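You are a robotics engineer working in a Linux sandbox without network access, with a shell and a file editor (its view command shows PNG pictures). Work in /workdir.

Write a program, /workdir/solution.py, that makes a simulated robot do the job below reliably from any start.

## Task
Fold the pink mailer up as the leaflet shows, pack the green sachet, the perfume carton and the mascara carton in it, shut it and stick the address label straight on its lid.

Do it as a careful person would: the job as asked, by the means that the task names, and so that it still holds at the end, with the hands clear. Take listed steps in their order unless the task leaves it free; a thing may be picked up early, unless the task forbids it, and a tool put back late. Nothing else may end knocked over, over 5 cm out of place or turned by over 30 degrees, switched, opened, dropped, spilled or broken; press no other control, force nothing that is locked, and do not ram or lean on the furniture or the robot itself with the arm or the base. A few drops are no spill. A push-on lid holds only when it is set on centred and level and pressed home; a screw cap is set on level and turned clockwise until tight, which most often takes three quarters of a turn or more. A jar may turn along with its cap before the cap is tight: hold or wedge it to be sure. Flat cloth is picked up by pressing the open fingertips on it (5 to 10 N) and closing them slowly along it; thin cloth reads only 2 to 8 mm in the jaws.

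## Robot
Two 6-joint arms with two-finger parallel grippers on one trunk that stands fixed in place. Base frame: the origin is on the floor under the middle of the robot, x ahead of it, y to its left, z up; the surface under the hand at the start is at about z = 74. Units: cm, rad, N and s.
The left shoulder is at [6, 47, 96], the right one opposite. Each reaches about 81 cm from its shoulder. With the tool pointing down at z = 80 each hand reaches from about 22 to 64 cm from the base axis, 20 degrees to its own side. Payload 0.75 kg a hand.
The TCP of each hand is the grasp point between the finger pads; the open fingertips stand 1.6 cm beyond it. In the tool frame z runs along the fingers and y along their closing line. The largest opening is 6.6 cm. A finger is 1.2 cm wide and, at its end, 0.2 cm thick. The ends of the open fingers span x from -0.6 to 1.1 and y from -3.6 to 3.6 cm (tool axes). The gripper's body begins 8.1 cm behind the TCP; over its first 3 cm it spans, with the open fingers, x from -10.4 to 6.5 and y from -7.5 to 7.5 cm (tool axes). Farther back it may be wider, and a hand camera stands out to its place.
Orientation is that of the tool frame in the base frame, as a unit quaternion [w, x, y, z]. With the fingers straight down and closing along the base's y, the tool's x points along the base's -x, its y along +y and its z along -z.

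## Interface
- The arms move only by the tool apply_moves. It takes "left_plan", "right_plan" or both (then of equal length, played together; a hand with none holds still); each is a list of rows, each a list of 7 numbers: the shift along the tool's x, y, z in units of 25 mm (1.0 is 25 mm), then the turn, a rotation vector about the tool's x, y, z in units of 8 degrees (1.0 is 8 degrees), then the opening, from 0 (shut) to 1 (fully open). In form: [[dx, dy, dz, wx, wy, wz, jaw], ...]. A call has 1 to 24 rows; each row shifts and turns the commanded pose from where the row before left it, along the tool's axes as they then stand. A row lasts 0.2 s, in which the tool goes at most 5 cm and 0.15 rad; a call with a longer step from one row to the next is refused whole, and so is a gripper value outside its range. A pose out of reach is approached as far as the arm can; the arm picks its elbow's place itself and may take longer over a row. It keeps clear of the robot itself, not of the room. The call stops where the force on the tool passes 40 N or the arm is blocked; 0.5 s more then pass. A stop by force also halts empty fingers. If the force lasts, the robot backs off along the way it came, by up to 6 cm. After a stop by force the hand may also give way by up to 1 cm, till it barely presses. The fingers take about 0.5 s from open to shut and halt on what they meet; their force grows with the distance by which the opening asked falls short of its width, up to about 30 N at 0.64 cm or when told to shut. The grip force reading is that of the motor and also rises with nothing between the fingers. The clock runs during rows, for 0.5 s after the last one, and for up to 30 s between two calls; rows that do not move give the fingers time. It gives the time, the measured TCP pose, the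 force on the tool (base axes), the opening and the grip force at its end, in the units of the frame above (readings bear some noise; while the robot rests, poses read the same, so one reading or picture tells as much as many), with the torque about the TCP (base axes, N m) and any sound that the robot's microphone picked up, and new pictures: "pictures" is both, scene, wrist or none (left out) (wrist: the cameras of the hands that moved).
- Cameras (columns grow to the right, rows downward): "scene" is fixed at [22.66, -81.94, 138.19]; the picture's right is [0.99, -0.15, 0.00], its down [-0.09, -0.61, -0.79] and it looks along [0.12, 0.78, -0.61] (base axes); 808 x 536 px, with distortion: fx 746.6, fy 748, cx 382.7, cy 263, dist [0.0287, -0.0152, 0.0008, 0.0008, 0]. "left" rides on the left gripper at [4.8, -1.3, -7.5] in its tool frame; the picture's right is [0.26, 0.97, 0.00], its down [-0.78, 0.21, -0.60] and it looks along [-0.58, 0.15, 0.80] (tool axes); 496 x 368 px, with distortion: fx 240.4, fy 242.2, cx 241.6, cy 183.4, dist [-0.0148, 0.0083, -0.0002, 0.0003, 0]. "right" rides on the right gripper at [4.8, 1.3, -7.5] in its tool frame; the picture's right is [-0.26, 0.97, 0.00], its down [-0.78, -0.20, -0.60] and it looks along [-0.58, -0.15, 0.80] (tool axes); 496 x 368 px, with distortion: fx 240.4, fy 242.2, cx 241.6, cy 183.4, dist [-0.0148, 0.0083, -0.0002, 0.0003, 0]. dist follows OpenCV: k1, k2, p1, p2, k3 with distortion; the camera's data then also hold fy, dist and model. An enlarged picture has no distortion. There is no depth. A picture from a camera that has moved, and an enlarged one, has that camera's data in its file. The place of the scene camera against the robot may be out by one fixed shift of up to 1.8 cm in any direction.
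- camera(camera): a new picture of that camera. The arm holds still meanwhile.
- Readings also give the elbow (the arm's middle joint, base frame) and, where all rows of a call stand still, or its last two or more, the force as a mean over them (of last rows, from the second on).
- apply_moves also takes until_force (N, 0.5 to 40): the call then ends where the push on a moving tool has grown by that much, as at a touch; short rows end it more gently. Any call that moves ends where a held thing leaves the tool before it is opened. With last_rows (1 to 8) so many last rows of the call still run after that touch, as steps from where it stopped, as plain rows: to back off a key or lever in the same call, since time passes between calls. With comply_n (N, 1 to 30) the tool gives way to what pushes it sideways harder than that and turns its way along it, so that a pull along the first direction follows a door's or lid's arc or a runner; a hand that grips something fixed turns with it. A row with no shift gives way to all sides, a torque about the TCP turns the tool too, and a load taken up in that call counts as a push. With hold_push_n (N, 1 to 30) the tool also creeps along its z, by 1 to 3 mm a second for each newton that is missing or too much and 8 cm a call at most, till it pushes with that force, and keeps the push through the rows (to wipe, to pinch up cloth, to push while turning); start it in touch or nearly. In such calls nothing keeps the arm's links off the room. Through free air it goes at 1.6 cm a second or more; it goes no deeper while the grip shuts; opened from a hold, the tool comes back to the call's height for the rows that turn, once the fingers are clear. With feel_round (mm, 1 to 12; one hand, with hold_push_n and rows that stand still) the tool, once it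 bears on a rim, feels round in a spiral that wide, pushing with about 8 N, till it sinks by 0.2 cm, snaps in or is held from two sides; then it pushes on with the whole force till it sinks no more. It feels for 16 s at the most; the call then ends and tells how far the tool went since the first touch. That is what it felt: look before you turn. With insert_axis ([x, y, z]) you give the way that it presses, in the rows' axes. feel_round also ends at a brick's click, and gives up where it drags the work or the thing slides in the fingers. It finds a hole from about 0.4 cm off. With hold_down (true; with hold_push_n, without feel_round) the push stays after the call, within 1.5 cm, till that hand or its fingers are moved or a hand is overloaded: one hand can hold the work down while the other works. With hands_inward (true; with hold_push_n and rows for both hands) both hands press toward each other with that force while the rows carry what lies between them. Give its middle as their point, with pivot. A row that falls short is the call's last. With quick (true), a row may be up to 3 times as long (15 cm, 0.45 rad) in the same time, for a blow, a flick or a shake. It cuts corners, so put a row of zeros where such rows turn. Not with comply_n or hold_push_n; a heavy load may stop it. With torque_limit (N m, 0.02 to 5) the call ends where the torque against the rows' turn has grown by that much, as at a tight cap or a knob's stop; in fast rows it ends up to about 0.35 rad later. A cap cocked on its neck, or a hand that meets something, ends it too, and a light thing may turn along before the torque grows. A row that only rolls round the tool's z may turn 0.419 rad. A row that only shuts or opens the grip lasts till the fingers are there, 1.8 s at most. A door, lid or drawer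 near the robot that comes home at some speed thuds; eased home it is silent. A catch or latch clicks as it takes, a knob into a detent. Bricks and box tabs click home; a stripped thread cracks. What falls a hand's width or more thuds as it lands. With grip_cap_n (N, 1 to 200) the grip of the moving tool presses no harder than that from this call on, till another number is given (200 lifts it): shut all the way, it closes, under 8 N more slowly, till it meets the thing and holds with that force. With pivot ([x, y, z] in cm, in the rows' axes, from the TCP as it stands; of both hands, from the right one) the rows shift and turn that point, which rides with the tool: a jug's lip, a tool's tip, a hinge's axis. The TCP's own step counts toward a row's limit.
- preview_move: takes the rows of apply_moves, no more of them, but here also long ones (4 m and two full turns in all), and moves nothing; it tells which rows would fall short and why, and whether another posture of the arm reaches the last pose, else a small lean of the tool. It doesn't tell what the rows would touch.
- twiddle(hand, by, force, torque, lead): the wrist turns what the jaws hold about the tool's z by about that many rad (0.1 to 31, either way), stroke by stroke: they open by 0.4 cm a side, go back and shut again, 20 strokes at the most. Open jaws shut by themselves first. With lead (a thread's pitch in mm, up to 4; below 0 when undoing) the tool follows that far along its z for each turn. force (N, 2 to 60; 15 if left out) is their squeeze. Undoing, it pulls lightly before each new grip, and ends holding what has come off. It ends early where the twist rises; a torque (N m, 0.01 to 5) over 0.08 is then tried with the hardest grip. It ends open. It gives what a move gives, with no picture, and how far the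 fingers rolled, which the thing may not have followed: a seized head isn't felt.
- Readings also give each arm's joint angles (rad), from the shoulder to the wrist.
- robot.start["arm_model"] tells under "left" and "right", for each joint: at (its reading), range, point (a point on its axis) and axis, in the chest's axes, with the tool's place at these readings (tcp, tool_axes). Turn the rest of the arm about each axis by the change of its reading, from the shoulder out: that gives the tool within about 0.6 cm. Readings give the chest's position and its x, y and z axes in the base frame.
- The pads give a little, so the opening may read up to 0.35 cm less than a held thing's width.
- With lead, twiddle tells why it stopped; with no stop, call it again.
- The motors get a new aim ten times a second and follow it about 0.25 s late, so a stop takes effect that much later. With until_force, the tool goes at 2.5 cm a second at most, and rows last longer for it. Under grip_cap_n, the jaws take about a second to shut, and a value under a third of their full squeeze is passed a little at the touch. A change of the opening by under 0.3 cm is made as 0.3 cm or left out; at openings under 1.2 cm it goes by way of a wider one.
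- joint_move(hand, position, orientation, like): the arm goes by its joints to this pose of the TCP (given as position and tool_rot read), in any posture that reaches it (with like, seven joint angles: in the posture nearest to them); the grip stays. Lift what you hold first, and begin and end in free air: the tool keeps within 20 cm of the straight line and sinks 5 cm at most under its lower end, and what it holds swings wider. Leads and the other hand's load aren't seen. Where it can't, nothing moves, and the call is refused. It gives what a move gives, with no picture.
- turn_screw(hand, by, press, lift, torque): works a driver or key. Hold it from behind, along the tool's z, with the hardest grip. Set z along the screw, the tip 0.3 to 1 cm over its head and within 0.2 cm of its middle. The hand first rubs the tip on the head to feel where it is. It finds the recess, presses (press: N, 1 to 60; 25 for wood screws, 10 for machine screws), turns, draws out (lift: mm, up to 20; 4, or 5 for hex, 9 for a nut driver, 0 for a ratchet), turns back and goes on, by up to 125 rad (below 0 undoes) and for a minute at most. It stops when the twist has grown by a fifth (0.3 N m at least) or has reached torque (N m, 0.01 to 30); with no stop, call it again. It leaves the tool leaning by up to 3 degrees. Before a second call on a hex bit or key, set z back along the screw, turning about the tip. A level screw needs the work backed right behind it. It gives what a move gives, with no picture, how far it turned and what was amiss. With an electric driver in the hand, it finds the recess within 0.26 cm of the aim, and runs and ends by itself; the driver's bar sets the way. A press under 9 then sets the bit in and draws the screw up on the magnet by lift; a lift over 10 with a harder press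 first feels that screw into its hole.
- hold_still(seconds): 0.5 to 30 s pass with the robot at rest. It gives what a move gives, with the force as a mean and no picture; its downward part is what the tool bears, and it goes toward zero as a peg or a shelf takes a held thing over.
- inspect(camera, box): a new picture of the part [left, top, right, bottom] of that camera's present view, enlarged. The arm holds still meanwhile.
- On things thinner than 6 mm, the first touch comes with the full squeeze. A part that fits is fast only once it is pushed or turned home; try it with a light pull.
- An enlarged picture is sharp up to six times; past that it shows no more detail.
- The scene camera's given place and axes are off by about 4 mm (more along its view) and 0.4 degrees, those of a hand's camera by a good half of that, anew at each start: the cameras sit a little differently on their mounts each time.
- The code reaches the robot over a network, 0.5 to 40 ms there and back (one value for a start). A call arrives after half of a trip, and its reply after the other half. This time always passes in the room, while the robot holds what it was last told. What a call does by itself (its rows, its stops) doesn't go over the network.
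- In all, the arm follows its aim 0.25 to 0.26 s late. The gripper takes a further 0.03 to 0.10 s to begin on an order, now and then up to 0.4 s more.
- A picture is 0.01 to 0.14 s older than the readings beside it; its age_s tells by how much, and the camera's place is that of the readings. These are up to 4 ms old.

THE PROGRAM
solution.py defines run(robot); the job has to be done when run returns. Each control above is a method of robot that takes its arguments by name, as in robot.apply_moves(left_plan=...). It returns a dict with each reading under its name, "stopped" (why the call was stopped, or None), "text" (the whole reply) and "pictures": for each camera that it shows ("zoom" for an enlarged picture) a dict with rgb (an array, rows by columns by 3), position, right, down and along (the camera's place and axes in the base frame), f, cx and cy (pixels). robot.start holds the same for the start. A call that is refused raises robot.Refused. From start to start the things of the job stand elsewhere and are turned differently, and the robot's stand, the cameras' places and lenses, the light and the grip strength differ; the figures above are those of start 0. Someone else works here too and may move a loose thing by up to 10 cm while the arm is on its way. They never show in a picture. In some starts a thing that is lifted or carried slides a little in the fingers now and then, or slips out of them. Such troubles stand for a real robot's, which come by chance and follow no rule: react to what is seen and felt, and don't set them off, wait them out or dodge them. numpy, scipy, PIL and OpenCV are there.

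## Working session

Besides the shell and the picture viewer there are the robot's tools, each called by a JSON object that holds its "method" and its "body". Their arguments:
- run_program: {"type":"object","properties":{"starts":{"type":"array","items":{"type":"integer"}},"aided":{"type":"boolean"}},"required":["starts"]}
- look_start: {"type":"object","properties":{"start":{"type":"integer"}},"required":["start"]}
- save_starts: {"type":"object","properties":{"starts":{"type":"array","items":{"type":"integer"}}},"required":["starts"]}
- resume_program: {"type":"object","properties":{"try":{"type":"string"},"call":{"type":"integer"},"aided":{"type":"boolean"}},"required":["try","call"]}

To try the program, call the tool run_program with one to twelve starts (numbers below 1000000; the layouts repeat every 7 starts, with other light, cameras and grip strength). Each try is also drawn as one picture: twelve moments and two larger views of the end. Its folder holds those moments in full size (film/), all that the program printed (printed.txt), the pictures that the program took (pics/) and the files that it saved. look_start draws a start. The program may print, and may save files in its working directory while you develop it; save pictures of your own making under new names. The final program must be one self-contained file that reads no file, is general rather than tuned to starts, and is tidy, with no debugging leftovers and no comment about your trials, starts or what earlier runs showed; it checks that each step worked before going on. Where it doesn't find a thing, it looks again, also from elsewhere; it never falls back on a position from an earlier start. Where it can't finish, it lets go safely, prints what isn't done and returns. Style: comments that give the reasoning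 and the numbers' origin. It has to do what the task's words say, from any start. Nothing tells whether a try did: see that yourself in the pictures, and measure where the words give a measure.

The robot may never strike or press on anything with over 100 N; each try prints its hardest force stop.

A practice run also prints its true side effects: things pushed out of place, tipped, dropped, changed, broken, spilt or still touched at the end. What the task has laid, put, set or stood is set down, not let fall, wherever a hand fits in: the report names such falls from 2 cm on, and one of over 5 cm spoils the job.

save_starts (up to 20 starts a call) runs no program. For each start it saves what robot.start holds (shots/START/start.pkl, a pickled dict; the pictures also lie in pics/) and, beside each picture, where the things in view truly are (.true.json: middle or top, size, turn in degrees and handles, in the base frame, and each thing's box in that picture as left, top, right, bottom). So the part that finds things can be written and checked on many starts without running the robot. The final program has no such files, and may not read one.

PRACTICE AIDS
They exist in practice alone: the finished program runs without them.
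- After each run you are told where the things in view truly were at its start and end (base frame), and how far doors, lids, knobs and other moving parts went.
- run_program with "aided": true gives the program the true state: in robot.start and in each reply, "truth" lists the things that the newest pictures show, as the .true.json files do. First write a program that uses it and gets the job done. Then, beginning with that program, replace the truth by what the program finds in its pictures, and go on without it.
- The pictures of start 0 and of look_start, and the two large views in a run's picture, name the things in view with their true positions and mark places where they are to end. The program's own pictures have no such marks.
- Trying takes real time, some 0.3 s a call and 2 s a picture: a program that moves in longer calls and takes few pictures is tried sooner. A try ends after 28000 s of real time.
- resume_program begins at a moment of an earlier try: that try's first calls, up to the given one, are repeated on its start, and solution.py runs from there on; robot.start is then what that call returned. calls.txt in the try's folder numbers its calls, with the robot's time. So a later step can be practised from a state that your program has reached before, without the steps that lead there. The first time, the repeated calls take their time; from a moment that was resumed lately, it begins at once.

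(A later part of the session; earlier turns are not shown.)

```bash
cd /workdir/dev; cat p7_shut.py; cat d_dev.py; cat g1.py; cat chk.sh; cat ed.py
```

```text
SHUTTING_PLACE = vec(35, 3, rad(-8))


def flap_way(rig, hand, folds, angle, jaw, beyond=0.0, step=1.5):
    p, R = locate({**folds, "flap": angle}, "flap", 23.9 + beyond, 2.5 + 0.3 * beyond)
    return rig.at(hand, p, R @ tool(162, 90, 90), jaw, push=(0, 0, -3 * (jaw == 0)), step=step)


def grip_flap(rig, hand):
    at = partial(flap_way, rig, hand, rig.folds(hand), rig.folds(hand)["flap"])
    rig.plan({hand: [rig.at(hand, (3, 15, 24), (90, 30, 0), 1), at(1, 6, 4), at(1, step=2)],
              OTHER[hand]: [rig.at(OTHER[hand], (-2, 20, 16), (90, 50, 180), 1)]})
    rig.play()
    rig.plan({hand: [at(0.4), at(0)]})
    rig.pause(2)
    rig.look()
    check_pinch(rig, hand, 1, "the tuck flap")


def crease_flap(rig, hand):
    at = partial(flap_way, rig, hand, rig.folds(hand))
    rig.plan({hand: [at(angle, 0) for angle in (15, 30, 50, 70, 88, 105) if angle > rig.folds(hand)["flap"]]})
    rig.expect(hand, flap=105)
    rig.play(chunk=7)
    rig.call("hold_still", seconds=3)
    rig.plan({hand: [at(85, 0), at(58, 0), at(58, 0.5)]})
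    rig.pause(1)
    rig.plan({hand: [at(58, 0.5, 6.5, 2), rig.at(hand, (-2, 19, 22), (90, 45, 90), 1), rig.at(hand, (6, 20, 18), (90, 55, 180), 1)]})
    rig.expect(hand, flap=56)
    rig.look()


def wing_way(rig, hand, folds, angle, width, clear=0.0, force=0.0, step=1.2):
    p, R = locate({**folds, "wing": angle}, "wing", 17.6, 8.18 + 3.8, HALF + clear)
    lean = locate(folds, "lid", 0, 0)[1] @ tool(ramp(angle, (60, 130), (125, 112)), 90, 270)
    return rig.at(hand, p, lean, width / (2 * HALF_OPEN), 1, force * R[:, 2], step)


def squeeze_wing(rig, hand):
    folds = rig.folds(hand)
    at, start = partial(wing_way, rig, hand, folds), folds["wing"]
    first = at(start, 6.2, 2.2, step=3)
    rig.plan({hand: [first._replace(tip=first.tip - 7 * first.R[:, 2], step=4), first]})
    rig.play()
    angles = [start] + [angle for angle in (25, 45, 65, 90, 110, 130, 150) if angle > start]
    rig.plan({hand: [at(angle, ramp(angle, (100, 150), (6.2, 4)), force=2) for angle in angles]})
    rig.expect(hand, wing=150)
    rig.play(chunk=4)
    rig.plan({hand: [at(172, 0.8)._replace(jaw=0, push=-3 * UP)]})
    rig.pause(2)
    rig.expect(hand, wing=172)
    rig.look()
    check_pinch(rig, hand, 2, "the lid's wing")


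def crease_lid(rig):
    folds = rig.folds("left")

    def held(hand, angle):
        return wing_way(rig, hand, {**folds, "lid": angle}, 172, 0.8)._replace(jaw=0, push=-4 * UP)

    rig.plan({hand: [held(hand, angle) for angle in (12, 24, 40, 56) if angle > folds["lid"]] for hand in HANDS})
    rig.expect("left", lid=56)
    rig.play(chunk=5)
    rig.call("hold_still", seconds=6)
    folds["lid"] = 33
    start = rig.belief.x[:3].copy()
    for t in np.linspace(0.25, 1, 4):
        rig.expect_pose(start + (SHUTTING_PLACE - start) * t)
        rig.plan({hand: [held(hand, ramp(t, (0, 1), (56, 33)))._replace(step=2)] for hand in HANDS})
    rig.expect("left", lid=33)
    rig.play()
    for angle, width in ((150, 4), (120, 5.5), (90, 6.2)):
        rig.plan({hand: [wing_way(rig, hand, folds, angle, width)] for hand in HANDS})
        for hand in HANDS:
            rig.expect(hand, wing=angle)
        rig.play()
    rig.plan({hand: [rig.way[hand]._replace(tip=rig.way[hand].tip - 7 * rig.way[hand].R[:, 2], step=2)] for hand in HANDS})
    for hand in HANDS:
        rig.expect(hand, lid=27, wing=103)


def crease_top(rig):
    grip_flap(rig, "left")
    squeeze_wing(rig, "right")
    crease_flap(rig, "left")
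    squeeze_wing(rig, "left")
    crease_lid(rig)


def shut_lid(rig, hand):
    folds, other = rig.folds(hand), OTHER[hand]

    def corner(lid, flap, clear=0.0, back=0.0, down=0.0, step=1.0):
        """One fingertip on the lid, the other on the flap."""
        a = locate({**folds, "lid": lid, "flap": flap}, "flap", 22.8 + 3.4, -1, HALF)[0]
        b = locate({**folds, "lid": lid}, "lid", 22.8 - 3, -1, HALF)[0]
        lean = ry(-np.arctan2(*(b - a)[[2, 0]])) @ tool(90, 20 + 3 * clear, 0)
        return rig.at(hand, b - clear * lean[:, 2], lean, norm(b - a) / (2 * HALF_OPEN), 1, (back, 0, -down), step)

    def on_lid(lid, lean, width, down=0.0, clear=0.0, step=1.0):
        b = locate({**folds, "lid": lid}, "lid", 22.8 - 3, -1, HALF)[0]
        return rig.at(hand, b + clear * UP, ry(-rad(lean)) @ tool(90, 20, 0), width / (2 * HALF_OPEN), 1, (0, 0, -down), step)

    def stop(clear, force=0.0, v=0.0, step=3.0):
        return rig.at(other, (6.1 + clear, v + 2, 4 + 0.4 * v), (110, 62, 0), 0, push=(-force, 0, 0), step=step)

    rig.plan({other: [rig.at(other, (3, 19, 17), (90, 45, 0), 0), stop(2, v=12), stop(2), stop(0.2, step=1)],
              hand: [rig.at(hand, (-2, 14, 22), (90, 20, 0), 1)] + [corner(folds["lid"], folds["flap"], clear, step=3) for clear in (4, 0.5)]})
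    rig.play()
    for lid, flap, back, down in ((42, 70, 0, 2), (48, 85, 2, 3), (52, 100, 5, 4), (55, 115, 7, 4), (62, 118, 7, 4), (70, 118, 7, 4)):
        rig.plan({hand: [corner(lid, flap, 0, back, down)], other: [stop(0.2, 0.7 * back)]})
        rig.expect(hand, lid=lid, flap=flap)
        rig.play()
    rig.plan({hand: [on_lid(71, 15, 5.5, 4)], other: [stop(0.2)]})
    rig.expect(hand, flap=100)
    rig.play()
    for lid, down in ((80, 5), (88, 6), (92, 8)):
        rig.plan({hand: [on_lid(lid, 5, 6.6, down)]})
        rig.expect(hand, lid=lid, flap=90)
        rig.play()
    rig.call("hold_still", seconds=6)
    rig.plan({hand: [on_lid(90, 5, 6.6, 0, clear) for clear in (0, 2, 8)], other: [stop(2), stop(2, v=12)]})

SHORT={n:(n[0].upper() if n[0] in 'lr' and ' ' in n else '')+{'front':'F','back':'B','lid':'Lid','flap':'Flap','outer':'o','top':'t','inner':'i','front ear':'fe','back ear':'be','wing':'w','floor':''}[n.split(' ',1)[1] if ' ' in n else n] for n in NAMES}
def fmt(v): return ' '.join(f'{a:.1f}' for a in v)
def angles(st,seen=NAMES,old=None): return ' '.join(f'{SHORT[n]}{"=" if n in seen else "?"}{deg(st[5+i]):.0f}' for i,n in enumerate(NAMES) if i and (abs(deg(st[5+i]))>1.5 if old is None else abs(deg(st[5+i]-old[5+i]))>1))
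import sys,builtins
LOG=None
def log(*a):
    global LOG
    if LOG is None: LOG=open('log.txt','a')
    builtins.print(*a,file=LOG,flush=True)
def print(*a):
    builtins.print(*a); log('>>',*a)
def caller():
    f=sys._getframe(2); out=[]
    while f and len(out)<2:
        if f.f_code.co_name not in('play','look','glance','call','<lambda>'): out.append(f.f_code.co_name)
        f=f.f_back
    return '<'.join(out)
Plain=Rig
class Dev(Plain):
    """logs the estimate beside the truth; resumable"""
    shown=None; job=0
    def __init__(s,robot):
        s.n=0; s.hist=[]; s.true=np.zeros(22); s.things={}
        super().__init__(robot)
        if robot.start['clock']>0:
            best=None
            for f in sorted(glob.glob('/workdir/runs/*/hist3.pkl'))[-100:]:
                for e in pickle.load(open(f,'rb')):
                    d=abs(e[0]-robot.start['clock'])*.02+np.abs(np.array(e[1])-robot.start['left_position']).sum()+np.abs(np.array(e[2])-robot.start['right_position']).sum()
                    if best is None or d<=best[0]: best=(d,e)
            d=pickle.loads(best[1][3]); print('resume',round(best[0],2),best[1][4])
            s.belief.__dict__.update(d.pop('belief')); s.way={h:Way(*w) for h,w in d.pop('way').items()}; s.__dict__.update(d)
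        s.upd()
    def upd(s):
        if 'truth' in s.last:
            s.true=truth_state(s.last['truth'],s.true)
    def mark(s,name):
        d={k:v for k,v in s.__dict__.items() if k not in('robot','last','belief','way','hist','rows')}
        d.update(belief=dict(s.belief.__dict__),way={h:tuple(w) for h,w in s.way.items()},job=s.job)
        s.hist.append((s.last['clock'],s.last['left_position'],s.last['right_position'],pickle.dumps(d),name)); pickle.dump(s.hist,open('hist3.pkl','wb'))
        log('== mark',name,'call',s.n,'t',s.last['clock'])
    def call(s,name,**k):
        r=super().call(name,**k); s.n+=1; s.upd()
        if r.get('pictures'):
            pickle.dump({**{k:v for k,v in s.last.items() if k!='arm_model'},'x':s.belief.x.copy(),'belief':dict(s.belief.__dict__),'white':s.white,'true':s.true.copy(),'where':caller()},open(f'pic{s.n:03d}.pkl','wb'))
        extra=[l for l in r['text'].split('\n') if any(w in l for w in('short','stopped','sound','click','heard'))]
        if extra: log('  !!',extra)
        if name=='apply_moves':
            o,B=s.frame(); line=f"{s.n} {s.last['clock']:.0f} {caller()}"
            for h in HANDS:
                if np.abs(np.array(k[h+'_plan'])[:,:6]).sum()>1e-6 or abs(k[h+'_plan'][-1][6]-s.jaw[h])>.01: line+=f" {h[0]} {fmt((s.pose(h)[0]-o)@B*vec(1,SIDE[h],1))} F {' '.join('%.0f'%f for f in s.last[h+'_wrist_force']@B*vec(1,SIDE[h],1))} w{s.last[h+'_grip_width']:.1f}/{s.last[h+'_gripper_force']:.0f};"
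            if 'truth' in s.last:
                m=[t for t in s.last['truth'] if t['name']=='pink mailer']
                seen=[TN.get(t['name'][12:]) for t in s.last['truth']]; old=s.shown
                s.shown=s.true.copy() if old is None else np.where(abs(deg(s.true-old))>1,s.true,old)
                line+=' '+angles(s.true,seen,old)+' | '+fmt(s.true[:3]*vec(1,1,57.3))+' '.join(f" z{t['centre'][2]} t{t['tilt']}" for t in m if t['tilt'] or t['centre'][2]>74.2)
                for t in s.last['truth']:
                    if not t['name'].startswith('pink mailer') and 'centre' in t:
                        now=np.r_[t['centre'],(t.get('yaw') or 0)/10,(t.get('tilt') or 0)/10]; was=s.things.get(t['name'])
                        if was is not None and abs(now-was).max()>.3: line+=f" <{t['name'][:7]} {fmt((now[:3]-(*s.true[:2],74))@rz(s.true[2]))} y{t.get('yaw')} t{t.get('tilt')}>"
                        if was is None or abs(now-was).max()>.3: s.things[t['name']]=now
            log(line)
        return r
    def look(s,**k):
        t=time.process_time(); super().look(**k); x=s.belief.x
        if 'truth' in s.last:
            seen=[TN.get(t['name'][12:]) for t in s.last['truth']]
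            log(f'   LOOK {time.process_time()-t:.1f}s pose err',fmt((x[:3]-s.true[:3])*vec(1,1,57.3)),'|',' '.join(f'{SHORT[n]} {deg(x[5+i]):.0f}/{deg(s.true[5+i]):.0f}{"" if n in seen else "?"}' for i,n in enumerate(NAMES) if i and abs(deg(x[5+i]-s.true[5+i]))>3),'| unseen',[SHORT[NAMES[p]] for p in s.belief.worked])
        else: log('   LOOK',fmt(x[:3]*vec(1,1,57.3)),angles(x),'| unseen',[SHORT[NAMES[p]] for p in s.belief.worked])
_withdraw=withdraw
def withdraw(rig,blocked=False):
    _withdraw(rig,blocked); rig.mark(f'job{rig.job}')
STOP_AFTER=99
def run(robot):
    import traceback
    rig=Dev(robot)
    for number,(name,step) in enumerate(JOB):
        if number<rig.job: continue
        if number>STOP_AFTER: return
        rig.job=number
        try: step(rig)
        except (Unfinished,Blocked) as trouble:
            print('gave up on',trouble,'at',rig.n); return
        except Exception:
            print(traceback.format_exc()); return
        rig.job=number+1; rig.mark('done '+name); print('done:',name,rig.n,round(rig.last['clock']))
exec(open('/workdir/dev/v0.py').read())
def load(run,c):
    r=pickle.load(open(f'/workdir/runs/{run}/pic{c:03d}.pkl','rb'))
    V={n:View(p,r['white'][n],*((n,read_joints(r,n)) if n in HANDS else ())) for n,p in r['pictures'].items()}
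    for v in V.values(): aim(v,r['x'])
    return r,V
def picks(runs,where='pick_up'):
    for run in runs:
        for f in sorted(glob.glob(f'/workdir/runs/{run}/pic*.pkl')):
            r=pickle.load(open(f,'rb'))
            if where in r['where']: yield run,int(f[-7:-4])
#!/bin/bash
# chk.sh layout firstjob lastjob
cd /workdir/dev; python sim.py "$@" 2>&1 | sed -E 's/ \[[lr] fin-[A-Za-z]{1,4} (0\.[0-9]|-0\.[0-4])@[0-9]+\]//g' | grep -v 'rows [0-9]*$' | cut -c1-300
def sub(f,a,b,n=1):
    f='/workdir/dev/'+f; s=open(f).read(); assert s.count(a)==n,(f,a,s.count(a)); open(f,'w').write(s.replace(a,b))
```

```bash
cd /workdir/dev; cat v0.py; cat p3_view.py; cat p2_model.py
```

```text
import sys,glob,json,pickle,time
exec(open('/workdir/dev/p1_motion.py').read()); exec(open('/workdir/dev/p2_model.py').read())
np.set_printoptions(precision=2, suppress=True, linewidth=170)
def loadpic(f):
    d=json.load(open(f.replace('.png','.json'))); d={k:np.array(v) if isinstance(v,list) else v for k,v in d.items()}
    d['rgb']=cv2.imread(f)[:,:,::-1].copy(); return d
exec(open('/workdir/dev/p3_view.py').read()); exec(open('/workdir/dev/p4_belief.py').read()); exec(open('/workdir/dev/p4b_things.py').read())
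TN={'front wall':'front','back wall':'back','lid':'lid','tuck flap':'flap'}
for h in HANDS: TN.update({h+' outer wall':h+' outer',h+' wall top':h+' top',h+' inner wall':h+' inner',h+' front ear':h+' front ear',h+' back ear':h+' back ear',h+' lid wing':h+' wing'})
def truth_state(T,st=None):
    st=np.zeros(22) if st is None else st.copy()
    D={t['name']:t for t in T}
    for n,t in D.items():
        if n[12:] in TN: st[5+INDEX[TN[n[12:]]]]=rad(t['now'])
        elif 'now' in t: print('unknown',n)
    if 'pink mailer' in D:
        m=D['pink mailer']; st[:4]=*m['centre'][:2],rad(m['yaw']+90),0
        A=[np.zeros(2)];B=[m['centre'][:2]]
        R,t=placed(np.r_[0,0,0,0,0,0,st[6:]])
        for n,x in D.items():
            if n[12:] in TN:
                i=INDEX[TN[n[12:]]]
                if 'ear' in n or 'wing' in n: continue
                A.append((R[i]@HINGE[i]+t[i])[:2]);B.append(x['pivot'][:2])
        if len(A)>4 and m['tilt']<1:
            A=np.array(A)@[1,1j];B=np.array(B)@[1,1j]
            y=np.angle(((B-B.mean())*np.conj(A-A.mean())).sum()); c=B.mean()-np.exp(1j*y)*A.mean(); st[:3]=c.real,c.imag,y
    return st
def draw(view,state,z=2,off=True):
    im=cv2.resize(view.rgb[:,:,::-1],None,fx=z,fy=z,interpolation=cv2.INTER_CUBIC)
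    R,t=placed(state); k,P,px,n,g=rims_seen(view,state,R,t)
    if len(k)==0: return im
    o,occ=find_edges(view,px,n,np.full(len(k),3.0))
    for p,oo,c in zip(px,o,occ):
        cv2.circle(im,tuple(np.round(((p+.5)*z-.5)*8).astype(int)),10,(255,128,0) if c else (0,0,255) if np.isnan(oo) else (0,255,0),-1,cv2.LINE_AA,3)
    return im
def pnp(view,state,pos=1.5,ang=0.07):
    """free camera; returns residual info"""
    e0,A0=view.eye.copy(),view.axes.copy(); R,t=placed(state)
    # coarse: rotate camera to maximise silhouette agreement
    best=None
    k,P,px,n,g=rims_seen(view,state,R,t); out=np.einsum('nij,nj->ni',R[RIM_PANEL[k]],RIM_OUT[k])
    m=cv2.GaussianBlur((view.pink*2.-1).astype(np.float32)*(view.robot==0),(0,0),3)
    for a in np.arange(-7,7.1,1):
      for b in np.arange(-7,7.1,1):
        for c in np.arange(-6,6.1,3):
            view.axes=A0@rotv(rad([a,b,c])); p,_=view.project(P); ok=view.inside(p)
            s=((view.sample((p-4*n)[None],m)-view.sample((p+4*n)[None],m))[0]*ok).sum()
            if best is None or s>best[0]: best=(s,view.axes)
    view.axes=best[1]
    W=np.diag([1/pos**2]*3+[1/ang**2]*3)
    for reach in (12,10,8,6,4,3,2.5,2.5,2.5):
        k,P,px,n,g=rims_seen(view,state,R,t)
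        o,occ=find_edges(view,px,n,np.full(len(k),float(reach))); ok=~np.isnan(o)
        J=-np.c_[g,np.cross(P-view.eye,g)][ok]; r=o[ok]; d=np.zeros(6)
        x=np.r_[view.eye-e0,logr(view.axes@A0.T)]
        for it in range(4):
            w=1/(1+((r-J@d)/(reach/4))**2)
            H=J.T@(J*w[:,None])+W; d=np.linalg.solve(H,J.T@(w*r)-W@x)
        view.eye=view.eye+d[:3]; view.axes=rotv(d[3:])@view.axes
    return dict(k=k[ok],r=r-J@d,g=g[ok],n=ok.sum(),N=(~occ).sum(),cov=np.linalg.inv(H),e0=e0,A0=A0)

def whites(k):
    return {c:table_colour(p) for c,p in pickle.load(open(f'/workdir/shots/{k}/start.pkl','rb'))['pictures'].items()}
def views_of(r,W,names=('scene','left','right')):
    return [View(p,W[c],*((c,read_joints(r,c)) if c in HANDS else ())) for c,p in r['pictures'].items() if c in names]


PINK = 0.19         # log(R B / G^2) is about 0.36 on the card and 0 or less on table, block and goods


def pinkness(rgb):
    log = np.log(rgb + 0.04)
    return log[..., 0] - 2 * log[..., 1] + log[..., 2]


def table_colour(picture):
    """The pale table fills the brighter part of a first picture; it gives the camera's gain and cast."""
    rgb = cv2.blur(picture["rgb"].astype(np.float32), (5, 5))[::4, ::4].reshape(-1, 3)
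    rgb = rgb[pinkness(rgb / 200) < PINK - 0.07]
    return np.median(rgb[rgb[:, 2] >= np.percentile(rgb[:, 2], 75)], axis=0)


class View:
    """One picture with its camera, and the colour maps that the fitting reads."""

    def __init__(self, picture, white, hand=None, q=None):
        self.hand, self.q, self.spread = hand, q, SHOT_SPREAD * (1 if hand else 0.2)
        self.rgb = picture["rgb"]
        self.eye = np.array(picture["position"], float)
        self.axes = Rotation.from_matrix(np.array([picture[k] for k in ("right", "down", "along")]).T).as_matrix()
        self.given = self.eye, self.axes
        self.focal = vec(picture["f"], picture.get("fy", picture["f"]))
        self.centre = vec(picture["cx"], picture["cy"])
        self.dist = np.array(picture.get("dist", np.zeros(5)), float)
        self.tone = cv2.GaussianBlur(self.rgb.astype(np.float32), (0, 0), 0.7) / white     # 1 on the lit table
        self.colour = np.dstack([pinkness(self.tone), np.log(self.tone + 0.04).mean(2)])
        self.pink = cv2.GaussianBlur(self.colour[..., 0], (0, 0), 0.8) > PINK
        # The robot is black. Opening keeps the card's own dark cut edges, which are thin, out of its mask.
        bright = self.tone.max(2)
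        dark = (bright < 0.31) | ((bright < 0.48) & ~self.pink)
        self.robot = cv2.morphologyEx(dark.astype(np.uint8), cv2.MORPH_OPEN, np.ones((7, 7), np.uint8))
        self.pink &= self.robot == 0
        # Pink speaks for the card and pale grey against it. Dark or coloured things may just stand in front of it.
        bare = np.clip((bright - 0.45) / 0.2, 0, 1) * (self.tone.min(2) > 0.72 * bright)
        self.evidence = (np.where(self.pink, 1, -bare) * (self.robot == 0)).astype(np.float32)
        self.maps = np.dstack([self.colour, self.pink, self.robot]).astype(np.float32)

    def project(self, points):
        """Pixels and depths of base-frame points."""
        c = (points - self.eye) @ self.axes
        x = c[..., :2] / np.maximum(c[..., 2:], 0.2)
        r2 = np.minimum((x * x).sum(-1, keepdims=True), 2.0)
        k1, k2, p1, p2 = self.dist[:4]
        x = x * (1 + k1 * r2 + k2 * r2 * r2 + 2 * np.clip(x, -2, 2) @ vec(p2, p1)[:, None]) + vec(p2, p1) * r2
        return x * self.focal + self.centre, c[..., 2]

    def rays(self, pixels):
        K = np.array([[self.focal[0], 0, self.centre[0]], [0, self.focal[1], self.centre[1]], [0, 0, 1]])
        x = cv2.undistortPoints(np.asarray(pixels, float).reshape(-1, 1, 2), K, self.dist).reshape(-1, 2)
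        return np.c_[x, np.ones(len(x))] @ self.axes.T

    def on_level(self, pixels, z):
        d = self.rays(pixels)
        return self.eye + d * ((z - self.eye[2]) / d[:, 2])[:, None]

    def sample(self, pixels, maps=None):
        p = pixels.astype(np.float32)
        return cv2.remap(self.maps if maps is None else maps, p[..., 0], p[..., 1], cv2.INTER_LINEAR, borderMode=cv2.BORDER_REPLICATE)

    def inside(self, pixels, margin=3):
        h, w = self.rgb.shape[:2]
        return (pixels > margin).all(-1) & (pixels < vec(w - 1 - margin, h - 1 - margin)).all(-1)


def rims_seen(view, state, R, t, panels=None):
    """The rim points of the faces turned to the camera: number, place, pixel, picture normal, and how
    many pixels a centimetre's shift along each base axis moves them along that normal."""
    bent = np.abs(np.r_[9, state[6:]]) > 0.45       # a crease that is nearly flat shows no edge
    keep = bent[RIM_CREASE]
    k = np.nonzero(keep if panels is None else keep & panels[RIM_PANEL])[0]
    i = RIM_PANEL[k]
    normal = R[i, :, 2]
    P = np.einsum("nij,nj->ni", R[i], RIM_POINT[k]) + t[i]
    facing = ((view.eye - P) * normal).sum(1)
    P += normal * (np.sign(facing) * HALF)[:, None]
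    pixel, depth = view.project(P)
    ok = (depth > 2) & view.inside(pixel) & (np.abs(facing) > 0.1 * norm(view.eye - P, axis=1))
    ok[ok] = ~hidden(R, t, view.eye, P[ok], i[ok])
    k, i, normal, P, pixel, depth = (x[ok] for x in (k, i, normal, P, pixel, depth))
    out = np.einsum("nij,nj->ni", R[i], RIM_OUT[k])
    plane = np.cross(np.cross(normal, out), P - view.eye)
    plane *= np.sign((plane * out).sum(1))[:, None]
    n = (plane @ view.axes)[:, :2]
    size = norm(n, axis=1)[:, None]
    return k, P, pixel, n / size, plane / size * (view.focal[0] / depth)[:, None]


def find_edges(view, pixel, n, reach):
    """For each rim point the offset along n of the likeliest edge with pink on its inner side (nan: none)."""
    span = int(min(reach.max(), 40)) + 6
    steps = np.arange(-span, span + 1.0)
    line = pixel[:, None] + steps[:, None] * n[:, None]
    across = n[:, None, ::-1] * vec(1, -1)
    seen = sum(view.sample(line + a * across) for a in (-1.5, 0, 1.5)) / 3
    change = seen[:, 2:, :2] - seen[:, :-2, :2]
    strength = np.hypot(np.minimum(change[..., 0], 0) * 1.3, change[..., 1])
    a, b, c = strength[:, 1:-3], strength[:, 2:-2], strength[:, 3:-1]
    steps = steps[3:-3]
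    good = (b > a) & (b >= c) & (b > 0.045) & (seen[:, :-6, 2] > 0.6) & (seen[:, 6:, 3] < 0.3)
    good &= (np.abs(steps) < reach[:, None]) & view.inside(line[:, 3:-3])
    merit = np.where(good, np.minimum(b, 0.15) * np.exp(-1.5 * (steps / reach[:, None]) ** 2), 0)
    rows, best = np.arange(len(pixel)), merit.argmax(1)
    a, b, c = a[rows, best], b[rows, best], c[rows, best]
    offset = steps[best] + 0.5 * (a - c) / np.minimum(a - 2 * b + c, -1e-6)
    return np.where(merit[rows, best] > 0, offset, np.nan), seen[:, span, 3] > 0.3


class Probe:
    """Scores a state of the mailer against one view, in square centimetres of card explained."""

    def __init__(self, view, centre):
        stride = 4 if view.hand is None else 8      # rays about 0.6 cm apart where they meet the card
        pixels = np.argwhere(view.evidence[::stride, ::stride] != 0)[:, ::-1] * stride
        rays = view.rays(pixels)
        near = norm(np.cross(rays, centre - view.eye), axis=1) < 38 * norm(rays, axis=1)
        self.view, self.rays = view, rays[near].T.astype(np.float32)
        self.votes = view.evidence[pixels[near, 1], pixels[near, 0]] / 3

    def area(self, R, t):
        """The evidence inside the model's silhouette: each panel covers a cone of rays."""
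        covered = np.zeros(len(self.votes), bool)
        for outline, axes, shift in zip(OUTLINE, R, t):
            corners = outline @ axes.T + shift - self.view.eye
            walls = np.cross(corners, np.roll(corners, -1, 0))
            covered |= (walls * np.sign(walls[0] @ corners.mean(0))).astype(np.float32).dot(self.rays).min(0) > 0
        return self.votes @ covered

    def rims(self, state, R, t, panels):
        """The length of rim that lies on an edge, less the share that would by chance."""
        _, P, pixel, n, _ = rims_seen(self.view, state, R, t, panels)
        if len(P) == 0:
            return 0
        reach = np.clip(0.25 * self.view.focal[0] / norm(P - self.view.eye, axis=1), 2.5, 7)
        offset, behind_robot = find_edges(self.view, pixel, n, reach)
        return RIM_SPACING * (np.nan_to_num(1 - 0.5 * (offset / reach) ** 2) - 0.4)[~behind_robot].sum()


TABLE = 74.0
HALF = 0.15         # half of the card's thickness


def blank():
    """The die-cut as {name: (parent, hinge place, direction away from the hinge, outline)}.

    Flat coordinates in cm: u runs toward the lid, v to the left, from the middle of the floor.
    Every outline starts and ends on its own hinge."""
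    def both(half):
        return half + [(u, -v) for u, v in half[::-1]]

    def along(half):
        return half + [(-u, v) for u, v in half[::-1]]

    panels = {
        "floor": (None, 0, (0, 0), [(-5.66, 9.31), (5.66, 9.31), (5.66, -9.31), (-5.66, -9.31)]),
        "front": ("floor", 5.66, (-1, 0), both([(-5.66, 8.98), (-11.9, 8.98)])),
        "back": ("floor", 5.66, (1, 0), both([(5.66, 8.98), (11.97, 8.98)])),
        "lid": ("back", 11.97, (1, 0), both([(11.97, 8.18), (22.8, 8.18)])),
        "flap": ("lid", 22.8, (1, 0), both([(22.8, 7.7), (26.3, 7.7), (27.3, 7.43), (28.03, 6.7), (28.3, 5.7)])),
    }
    ear = [(5.9, 8.98), (5.9, 13.75), (6.35, 14.22), (10.05, 14.22), (11.45, 11.7), (11.65, 8.98)]
    wing = [(12.1, 8.18), (12.25, 8.9), (12.6, 9.8), (13.25, 10.8), (14.2, 11.8), (15.6, 12.85), (16.75, 13.55),
            (20.15, 13.55), (22.05, 8.18)]
    for hand, s in SIDE.items():
        for name, parent, hinge, outline in (
                ("outer", "floor", 9.31, along([(5.7, 9.31), (5.7, 15.64)])),
                ("top", hand + " outer", 15.64, along([(5.3, 15.64), (5.3, 16.33)])),
                ("inner", hand + " top", 16.33, along([(5.3, 16.33), (5.0, 22.33)])),
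                ("front ear", "front", 8.98, [(-u, v) for u, v in ear]),
                ("back ear", "back", 8.98, ear),
                ("wing", "lid", 8.18, wing)):
            panels[hand + " " + name] = (parent, hinge, (0, s), [(u, s * v) for u, v in outline])
    return panels


PANELS = blank()
NAMES = list(PANELS)
INDEX = {name: i for i, name in enumerate(NAMES)}
PARENT = [INDEX.get(PANELS[n][0]) for n in NAMES]
OUTLINE = [np.c_[PANELS[n][3], np.zeros(len(PANELS[n][3]))] for n in NAMES]
AWAY = np.array([(*PANELS[n][2], 0) for n in NAMES], float)
HINGE = AWAY * np.array([PANELS[n][1] for n in NAMES])[:, None]
UP = vec(0, 0, 1)
AXIS = np.cross(AWAY, UP)
CARRIES = np.eye(len(NAMES), dtype=bool)        # CARRIES[a, b]: turning hinge a moves panel b
for _i in range(1, len(NAMES)):
    CARRIES[:, _i] |= CARRIES[:, PARENT[_i]]


def inward_sides(outline):
    """Unit normals and offsets of an outline's sides: a point p is inside where normals @ p > offsets."""
    d = np.roll(outline, -1, 0) - outline
    n = np.cross(UP, d) / norm(d, axis=1)[:, None]
    n *= np.sign(n[0] @ (outline.mean(0) - outline[0]))
    return n, (n * outline).sum(1)


SIDES = [inward_sides(o) for o in OUTLINE]
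RIM_SPACING = 0.45


def rim_samples():
    """Points along all rims: panel, place, outward normal and the hinge they lie on (0 for a cut edge)."""
    rows = []
    for i, outline in enumerate(OUTLINE):
        for a, b, n in zip(outline, np.roll(outline, -1, 0), SIDES[i][0]):
            count = max(1, int(norm(b - a) / RIM_SPACING))
            for t in (np.arange(count) + 0.5) / count:
                p = a + (b - a) * t
                crease = [j for j in range(1, len(NAMES)) if (j == i or PARENT[j] == i)
                          and abs((p - HINGE[j]) @ AWAY[j]) < 1e-6
                          and abs(p - (OUTLINE[j][0] + OUTLINE[j][-1]) / 2).max() < norm(OUTLINE[j][0] - OUTLINE[j][-1]) / 2]
                notch = NAMES[i] == "front" and p[0] < -11 and abs(p[1]) < 1.3
                tab = NAMES[i].endswith("inner") and abs(p[1]) > 22.2 and 1.6 < abs(p[0]) < 4.3
                if not notch and not tab:
                    rows.append((i, p, -n, crease[0] if crease else 0))
    for s in (1, -1):
        for e in (1, -1):
            for u in (2.2, 2.7, 3.2, 3.7):      # the four slots in the floor
                rows += [(0, vec(e * u, s * 8.4, 0), vec(0, s, 0), 0), (0, vec(e * u, s * 8.95, 0), vec(0, -s, 0), 0)]
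            rows += [(0, vec(e * 1.8, s * 8.67, 0), vec(e, 0, 0), 0), (0, vec(e * 4.15, s * 8.67, 0), vec(-e, 0, 0), 0)]
    for a in (-0.9, -0.3, 0.3, 0.9):            # the thumb notch in the front wall
        d = vec(np.cos(a), np.sin(a), 0)
        rows.append((INDEX["front"], vec(-11.9, 0, 0) + 1.1 * d, -d, 0))
    return [np.array(column) for column in zip(*rows)]


RIM_PANEL, RIM_POINT, RIM_OUT, RIM_CREASE = rim_samples()


def placed(state):
    """Each panel's rotation and shift from flat coordinates into the base frame.

    state holds the floor's x, y, yaw, lift, two tilts, and then the sixteen fold angles (rad)."""
    R, t = np.empty((len(NAMES), 3, 3)), np.empty((len(NAMES), 3))
    R[0] = rotv((state[4], state[5], 0)) @ rz(state[2])
    t[0] = state[0], state[1], TABLE + HALF + state[3]
    for i in range(1, len(NAMES)):
        p = PARENT[i]
        R[i] = R[p] @ rotv(AXIS[i] * state[5 + i])
        t[i] = t[p] + (R[p] - R[i]) @ HINGE[i]
    return R, t


def panel_index(hand, name):
    return INDEX[name if name in INDEX else hand + " " + name]


def locate(folds, panel, u, v, behind=0.0):
    """Where a point of the blank's left half gets to, and its panel's axes, in the mailer's frame.

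    folds gives degrees by panel name. The point lies behind the card's middle plane by that much,
    toward the face that lay on the table."""
    i, p, R = panel_index("left", panel), vec(u, v, -behind), np.eye(3)
    while i:
        turn = rotv(AXIS[i] * rad(folds[NAMES[i].replace("left ", "")]))
        i, p, R = PARENT[i], HINGE[i] + turn @ (p - HINGE[i]), turn @ R
    return p + HALF * UP, R


def hidden(R, t, eye, points, own):
    """Which points another panel hides from the eye."""
    blocked = np.zeros(len(points), bool)
    for i, (n, offset) in enumerate(SIDES):
        e, p = (eye - t[i]) @ R[i], (points - t[i]) @ R[i]
        side = np.sign(e[2])
        behind = np.nonzero((p[:, 2] * side < HALF - 0.04) & (own != i))[0]
        p = p[behind]
        hit = p + (e - p) * ((side * HALF - p[:, 2]) / (e[2] - p[:, 2] + 1e-9))[:, None]
        blocked[behind[(hit @ n.T > offset + 0.01).all(1)]] = True
    return blocked
```

```bash
cd /workdir/dev; cat p4_belief.py
```

```text
# What is estimated: the mailer's state, the scene camera's offset, and for each arm six joint
# offsets, its mount on the stand and its camera's mount on the gripper.
BOX, SCENE = slice(0, 22), slice(22, 28)
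ARM = {"left": slice(28, 46), "right": slice(46, 64)}
SIZE = 64
ARM_SPREAD = np.r_[rad([1.0, 0.4, 0.4, 3, 3, 3]), 0.7, 0.4, 0.3, rad([0.35, 0.35, 0.1]), [0.2] * 3, rad([0.15] * 3)]
SCENE_SPREAD = np.r_[[1.2] * 3, rad([0.4] * 3)]
SHOT_SPREAD = np.r_[[0.1] * 3, rad([0.25] * 3)]    # noise of the readings that place one picture
# Outline of the left hand's open fingertips as its camera sees them (the right hand's is its mirror image).
FINGER_OUTLINE = np.array([[[1.38, 4.27, -0.97], [0.83, 3.22, 1.65], [-0.19, 3.22, 1.65], [-0.78, 3.24, -0.97]],
                           [[-1.06, -3.58, -0.97], [-0.2, -3.35, 1.65], [0.86, -3.36, 1.65], [1.38, -4.47, -0.97]]])


def true_chain(hand, q, x):
    """chain() with the arm's estimated errors."""
    e = x[ARM[hand]]
    p, R, points, axes = chain(hand, q + e[:6])
    B, S = rotv(e[9:12]), SHOULDER[hand]
    return S + e[6:9] + B @ (p - S), B @ R, S + e[6:9] + (points - S) @ B.T, axes @ B.T


def aim(view, x, jitter=np.zeros(6)):
    """Put the view's camera where the estimate x has it; gives how its shift and turn depend on x."""
    J = np.zeros((6, SIZE))
    if view.hand is None:
        eye, axes = view.given[0] + x[SCENE][:3], rotv(x[SCENE][3:]) @ view.given[1]
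        J[:, SCENE] = np.eye(6)
    else:
        p0, R0 = chain(view.hand, view.q)[:2]
        p, R, points, spin = true_chain(view.hand, view.q, x)
        mount = x[ARM[view.hand]][12:]
        eye = p + R @ ((view.given[0] - p0) @ R0 + mount[:3])
        axes = R @ rotv(mount[3:]) @ R0.T @ view.given[1]
        I, O = np.eye(3), np.zeros((3, 3))
        J[:, ARM[view.hand]] = np.block([[np.cross(spin, eye - points).T, I, np.cross(I, eye - points[0]).T, R, O],
                                         [spin.T, O, I, O, R]])
    view.eye, view.axes = eye + jitter[:3], rotv(jitter[3:]) @ axes
    return J


def solve_robustly(J, r, sigma, tolerance, info, pull):
    """A least-squares step that heeds the prior (info, pull) and discounts residuals beyond the tolerance."""
    step = np.zeros(len(pull))
    for _ in range(4):
        w = 1 / (sigma ** 2 * (1 + ((r - J @ step) / tolerance) ** 2) ** 2)
        H = J.T @ (J * w[:, None]) + info
        step = np.linalg.solve(H, J.T @ (w * r) + info @ pull)
    return step, H


def climb(merit, start, strides):
    """Hill-climb on x, y and yaw, the first three numbers; a stride of 1 cm goes with 3 degrees."""
    best = merit(start)
    for stride in strides:
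        moves = np.r_[np.eye(3, len(start)), -np.eye(3, len(start))] * stride
        moves[:, 2] *= rad(3)
        for _ in range(8):
            merits = [merit(start + move) for move in moves]
            if max(merits) <= best:
                break
            best, start = max(merits), start + moves[np.argmax(merits)]
    return best, start


def slide(probes, state, strides):
    """The state moved over the table to where its silhouettes fit best."""
    def merit(candidate):
        R, t = placed(candidate)
        return sum(probe.area(R, t) for probe in probes) - 0.5 * norm((candidate - state)[:3] * (1, 1, 19))

    return climb(merit, state, strides)[1]


def best_match(views, maps, level, shapes):
    """Score (cm^2) and x, y, yaw of the best fit of flat (outline, weight) shapes to maps seen on a level plane."""
    cell, half = 0.5, 64
    xs, ys = np.arange(-10, 90, cell), np.arange(-65, 65, cell)
    grid = np.dstack([*np.meshgrid(xs, ys), np.full((len(ys), len(xs)), TABLE + level)])
    evidence = np.zeros(grid.shape[:2], np.float32)
    for view, image in zip(views, maps):
        pixel, depth = view.project(grid)
        evidence += view.sample(pixel, image) * (view.inside(pixel) & (depth > 2))
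    best = (-np.inf,)
    for yaw in rad(np.arange(-180, 180, 4)):
        pattern = np.zeros((2 * half + 1, 2 * half + 1), np.float32)
        for outline, weight in shapes:
            cv2.fillPoly(pattern, [np.round(((outline @ rz(yaw).T)[:, :2] / cell + half) * 16).astype(np.int32)], weight, shift=4)
        _, score, _, (i, j) = cv2.minMaxLoc(cv2.filter2D(evidence, -1, pattern, borderType=cv2.BORDER_CONSTANT))
        best = max(best, (score, xs[i], ys[j], yaw))
    return best[0] * cell ** 2, vec(*best[1:])


def sweep(probes, state, panel, angles, expected):
    """The state with one fold at the best of these angles; where nothing shows, that is the expected one."""
    def merit(candidate):
        R, t = placed(candidate)
        seen = sum(probe.area(R, t) + probe.rims(candidate, R, t, CARRIES[panel]) for probe in probes)
        return seen - 3 * np.log1p((deg(candidate[5 + panel] - expected) / 15) ** 2)

    return max((np.r_[state[:5 + panel], angle, state[6 + panel:]] for angle in angles), key=merit)


class Belief:
    """Mean and covariance of all that is estimated, updated from the card's edges in the pictures."""

    def __init__(self):
        self.x = np.zeros(SIZE)
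        self.slack = np.r_[5, 5, 0.3, 0.01, 1e-4, 1e-4, [2e-3] * 16]      # how far the state may drift between looks
        self.cov = np.diag(np.r_[self.slack, SCENE_SPREAD, ARM_SPREAD, ARM_SPREAD] ** 2)
        self.worked = {}        # the folds that were worked on since they were last seen, with their angles then

    def expect(self, panel, angle):
        """A fold has been worked on: it should be at this angle, but may have stayed where it was."""
        self.worked.setdefault(panel, self.x[5 + panel])
        self.x[5 + panel], self.slack[5 + panel] = angle, rad(3)

    def settle(self, panel, angle):
        """A fold is locked at this angle by its neighbours."""
        self.worked.pop(panel, None)
        self.x[5 + panel], self.slack[5 + panel] = angle, rad(0.7)

    def track(self, views):
        """Search for the mailer's place and for the folds that were worked on, then fit everything."""
        back = INDEX["back"]
        if self.slack[5 + back] > rad(1):       # while it is loose, any touch swings the tall lid by centimetres
            self.expect(back, self.x[5 + back])
        spread = self.slack.copy()
        spread[[5 + panel for panel in self.worked]] = rad(15)
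        self.cov[BOX], self.cov[:, BOX] = 0, 0
        self.cov[BOX, BOX] = np.diag(spread ** 2)
        for view in views:
            aim(view, self.x)
        probes = [Probe(view, vec(*self.x[:2], TABLE)) for view in views]
        guess = self.x.copy()
        guess[BOX] = slide(probes, guess[BOX], (3, 1.5, 0.7, 0.35))
        for lap in range(min(len(self.worked), 2)):
            for panel, before in sorted(self.worked.items()):
                ends = (before, self.x[5 + panel]) if lap == 0 else (guess[5 + panel],)
                angles = np.arange(max(min(ends) - rad(24), -rad(16)), min(max(ends) + rad(25), np.pi), rad(4))
                guess[BOX] = sweep(probes, guess[BOX], panel, angles, self.x[5 + panel])
            guess[BOX] = slide(probes, guess[BOX], (0.7, 0.35))
        self.x, self.cov = self.fit(views, guess)
        doubt = np.sqrt(np.diag(self.cov))
        self.worked = {panel: before for panel, before in self.worked.items() if doubt[5 + panel] > rad(5)}

    def unseen(self):
        """Whether a fold that was worked on has not shown yet. A side wall's narrow top seldom does, nor need it."""
        return any(not NAMES[panel].endswith(("top", "inner")) for panel in self.worked)

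    def sight_fingers(self, view):
        """The open fingertips show how the camera sits on the gripper."""
        a, b = FINGER_OUTLINE[:, :-1].reshape(-1, 1, 3), FINGER_OUTLINE[:, 1:].reshape(-1, 1, 3)
        mirror = vec(1, SIDE[view.hand], 1)
        points = (a + (b - a) * np.linspace(0.2, 0.8, 6)[:, None]).reshape(-1, 3) * mirror
        along = np.repeat((b - a)[:, 0], 6, 0) * mirror
        grey = cv2.GaussianBlur(view.rgb.astype(np.float32).mean(2), (0, 0), 1.0)
        info, x = np.linalg.inv(self.cov), self.x.copy()
        mount = slice(ARM[view.hand].stop - 6, ARM[view.hand].stop)
        for reach in (16, 10, 5, 3):
            aim(view, x)
            p, R = true_chain(view.hand, view.q, x)[:2]
            P = p + points @ R.T
            pixel, depth = view.project(P)
            plane = np.cross(P - view.eye, along @ R.T) * SIDE[view.hand]
            n = (plane @ view.axes)[:, :2]
            size = norm(n, axis=1)[:, None]
            g = plane / size * (view.focal[0] / depth)[:, None]
            steps = np.arange(-reach, reach + 0.1, 0.25)
            seen = view.sample(pixel[:, None] + steps[:, None] * (n / size)[:, None], grey)
            rise = seen[:, 8:] - seen[:, :-8]
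            ok = rise.max(1) > 12
            J = np.zeros((ok.sum(), SIZE))
            J[:, mount] = -np.c_[g @ R, np.cross(P - view.eye, g) @ R][ok]
            step, H = solve_robustly(J, steps[4:-4][rise.argmax(1)][ok], 2.0, reach, info, self.x - x)
            x += step
        self.x, self.cov = x, np.linalg.inv(H)

    def fit(self, views, guess=None, jitters=None, reaches=(0.8, 0.6, 0.4, 0.3, 0.2, 0.2)):
        """Gauss-Newton on the rims from the guess on; reaches (cm) is how far each round looks for an edge."""
        total = SIZE + 6 * len(views)
        info = np.diag(np.r_[np.zeros(SIZE), np.concatenate([v.spread for v in views]) ** -2.0])
        info[:SIZE, :SIZE] = np.linalg.inv(self.cov)
        prior = np.r_[self.x, np.zeros(total - SIZE)]
        x = prior.copy()
        if guess is not None:
            x[:SIZE] = guess
        if jitters is not None:
            x[SIZE:] = np.ravel(jitters)
        for reach in reaches:
            R, t = placed(x[BOX])
            spin, pivot = np.einsum("nij,nj->ni", R, AXIS)[1:], (np.einsum("nij,nj->ni", R, HINGE) + t)[1:]
            rows = []
            for number, view in enumerate(views):
                own = slice(SIZE + 6 * number, SIZE + 6 * number + 6)
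                camera = aim(view, x[:SIZE], x[own])
                k, P, pixel, n, g = rims_seen(view, x[BOX], R, t)
                if len(k) == 0:
                    continue
                scale = view.focal[0] / norm(P - view.eye, axis=1)
                span = np.clip(reach * scale, 2.5, 30)
                offset = find_edges(view, pixel, n, span)[0]
                ok = ~np.isnan(offset)
                k, P, g, scale, span, offset = (a[ok] for a in (k, P, g, scale, span, offset))
                J = np.zeros((len(k), total))
                J[:, own] = -np.c_[g, np.cross(P - view.eye, g)]
                J[:, :SIZE] = J[:, own] @ camera
                turn = np.cross(P - t[0], g)
                J[:, :6] = np.c_[g[:, :2], turn[:, 2], g[:, 2], turn[:, :2]]
                J[:, 6:22] = (np.cross(P, g) @ spin.T - g @ np.cross(spin, pivot).T) * CARRIES[1:, RIM_PANEL[k]].T
                # Neighbouring points share their errors, so each counts as several times less sure than it is.
                rows.append((J, offset, np.hypot(1.2, 0.08 * scale) * np.where(RIM_CREASE[k] > 0, 2, 1), 0.6 * span))
            if not rows:
                return self.x, self.cov
            step, H = solve_robustly(*(np.concatenate(column) for column in zip(*rows)), info, prior - x)
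            x += step
        return x[:SIZE], np.linalg.inv(H)[:SIZE, :SIZE]

    def swivel(self, view, limit):
        """The turn of a camera that best lays the model's outline on the pink region."""
        aim(view, self.x)
        P, _, n = rims_seen(view, self.x[BOX], *placed(self.x[BOX]))[1:4]
        evidence = cv2.GaussianBlur(view.evidence, (0, 0), 3)
        start, best = view.axes, (0, np.zeros(3))
        if len(P) > 10:
            for turn in rad(list(product(np.arange(-limit, limit + 1), np.arange(-limit, limit + 1), (-6, -3, 0, 3, 6)))):
                view.axes = start @ rotv(turn)
                pixel = view.project(P)[0]
                inner, outer = view.sample(np.array([pixel - 4 * n, pixel + 4 * n]), evidence)
                best = max(best, ((inner - outer)[view.inside(pixel)].sum(), start @ turn), key=lambda b: b[0])
        return np.r_[0, 0, 0, best[1]]
```

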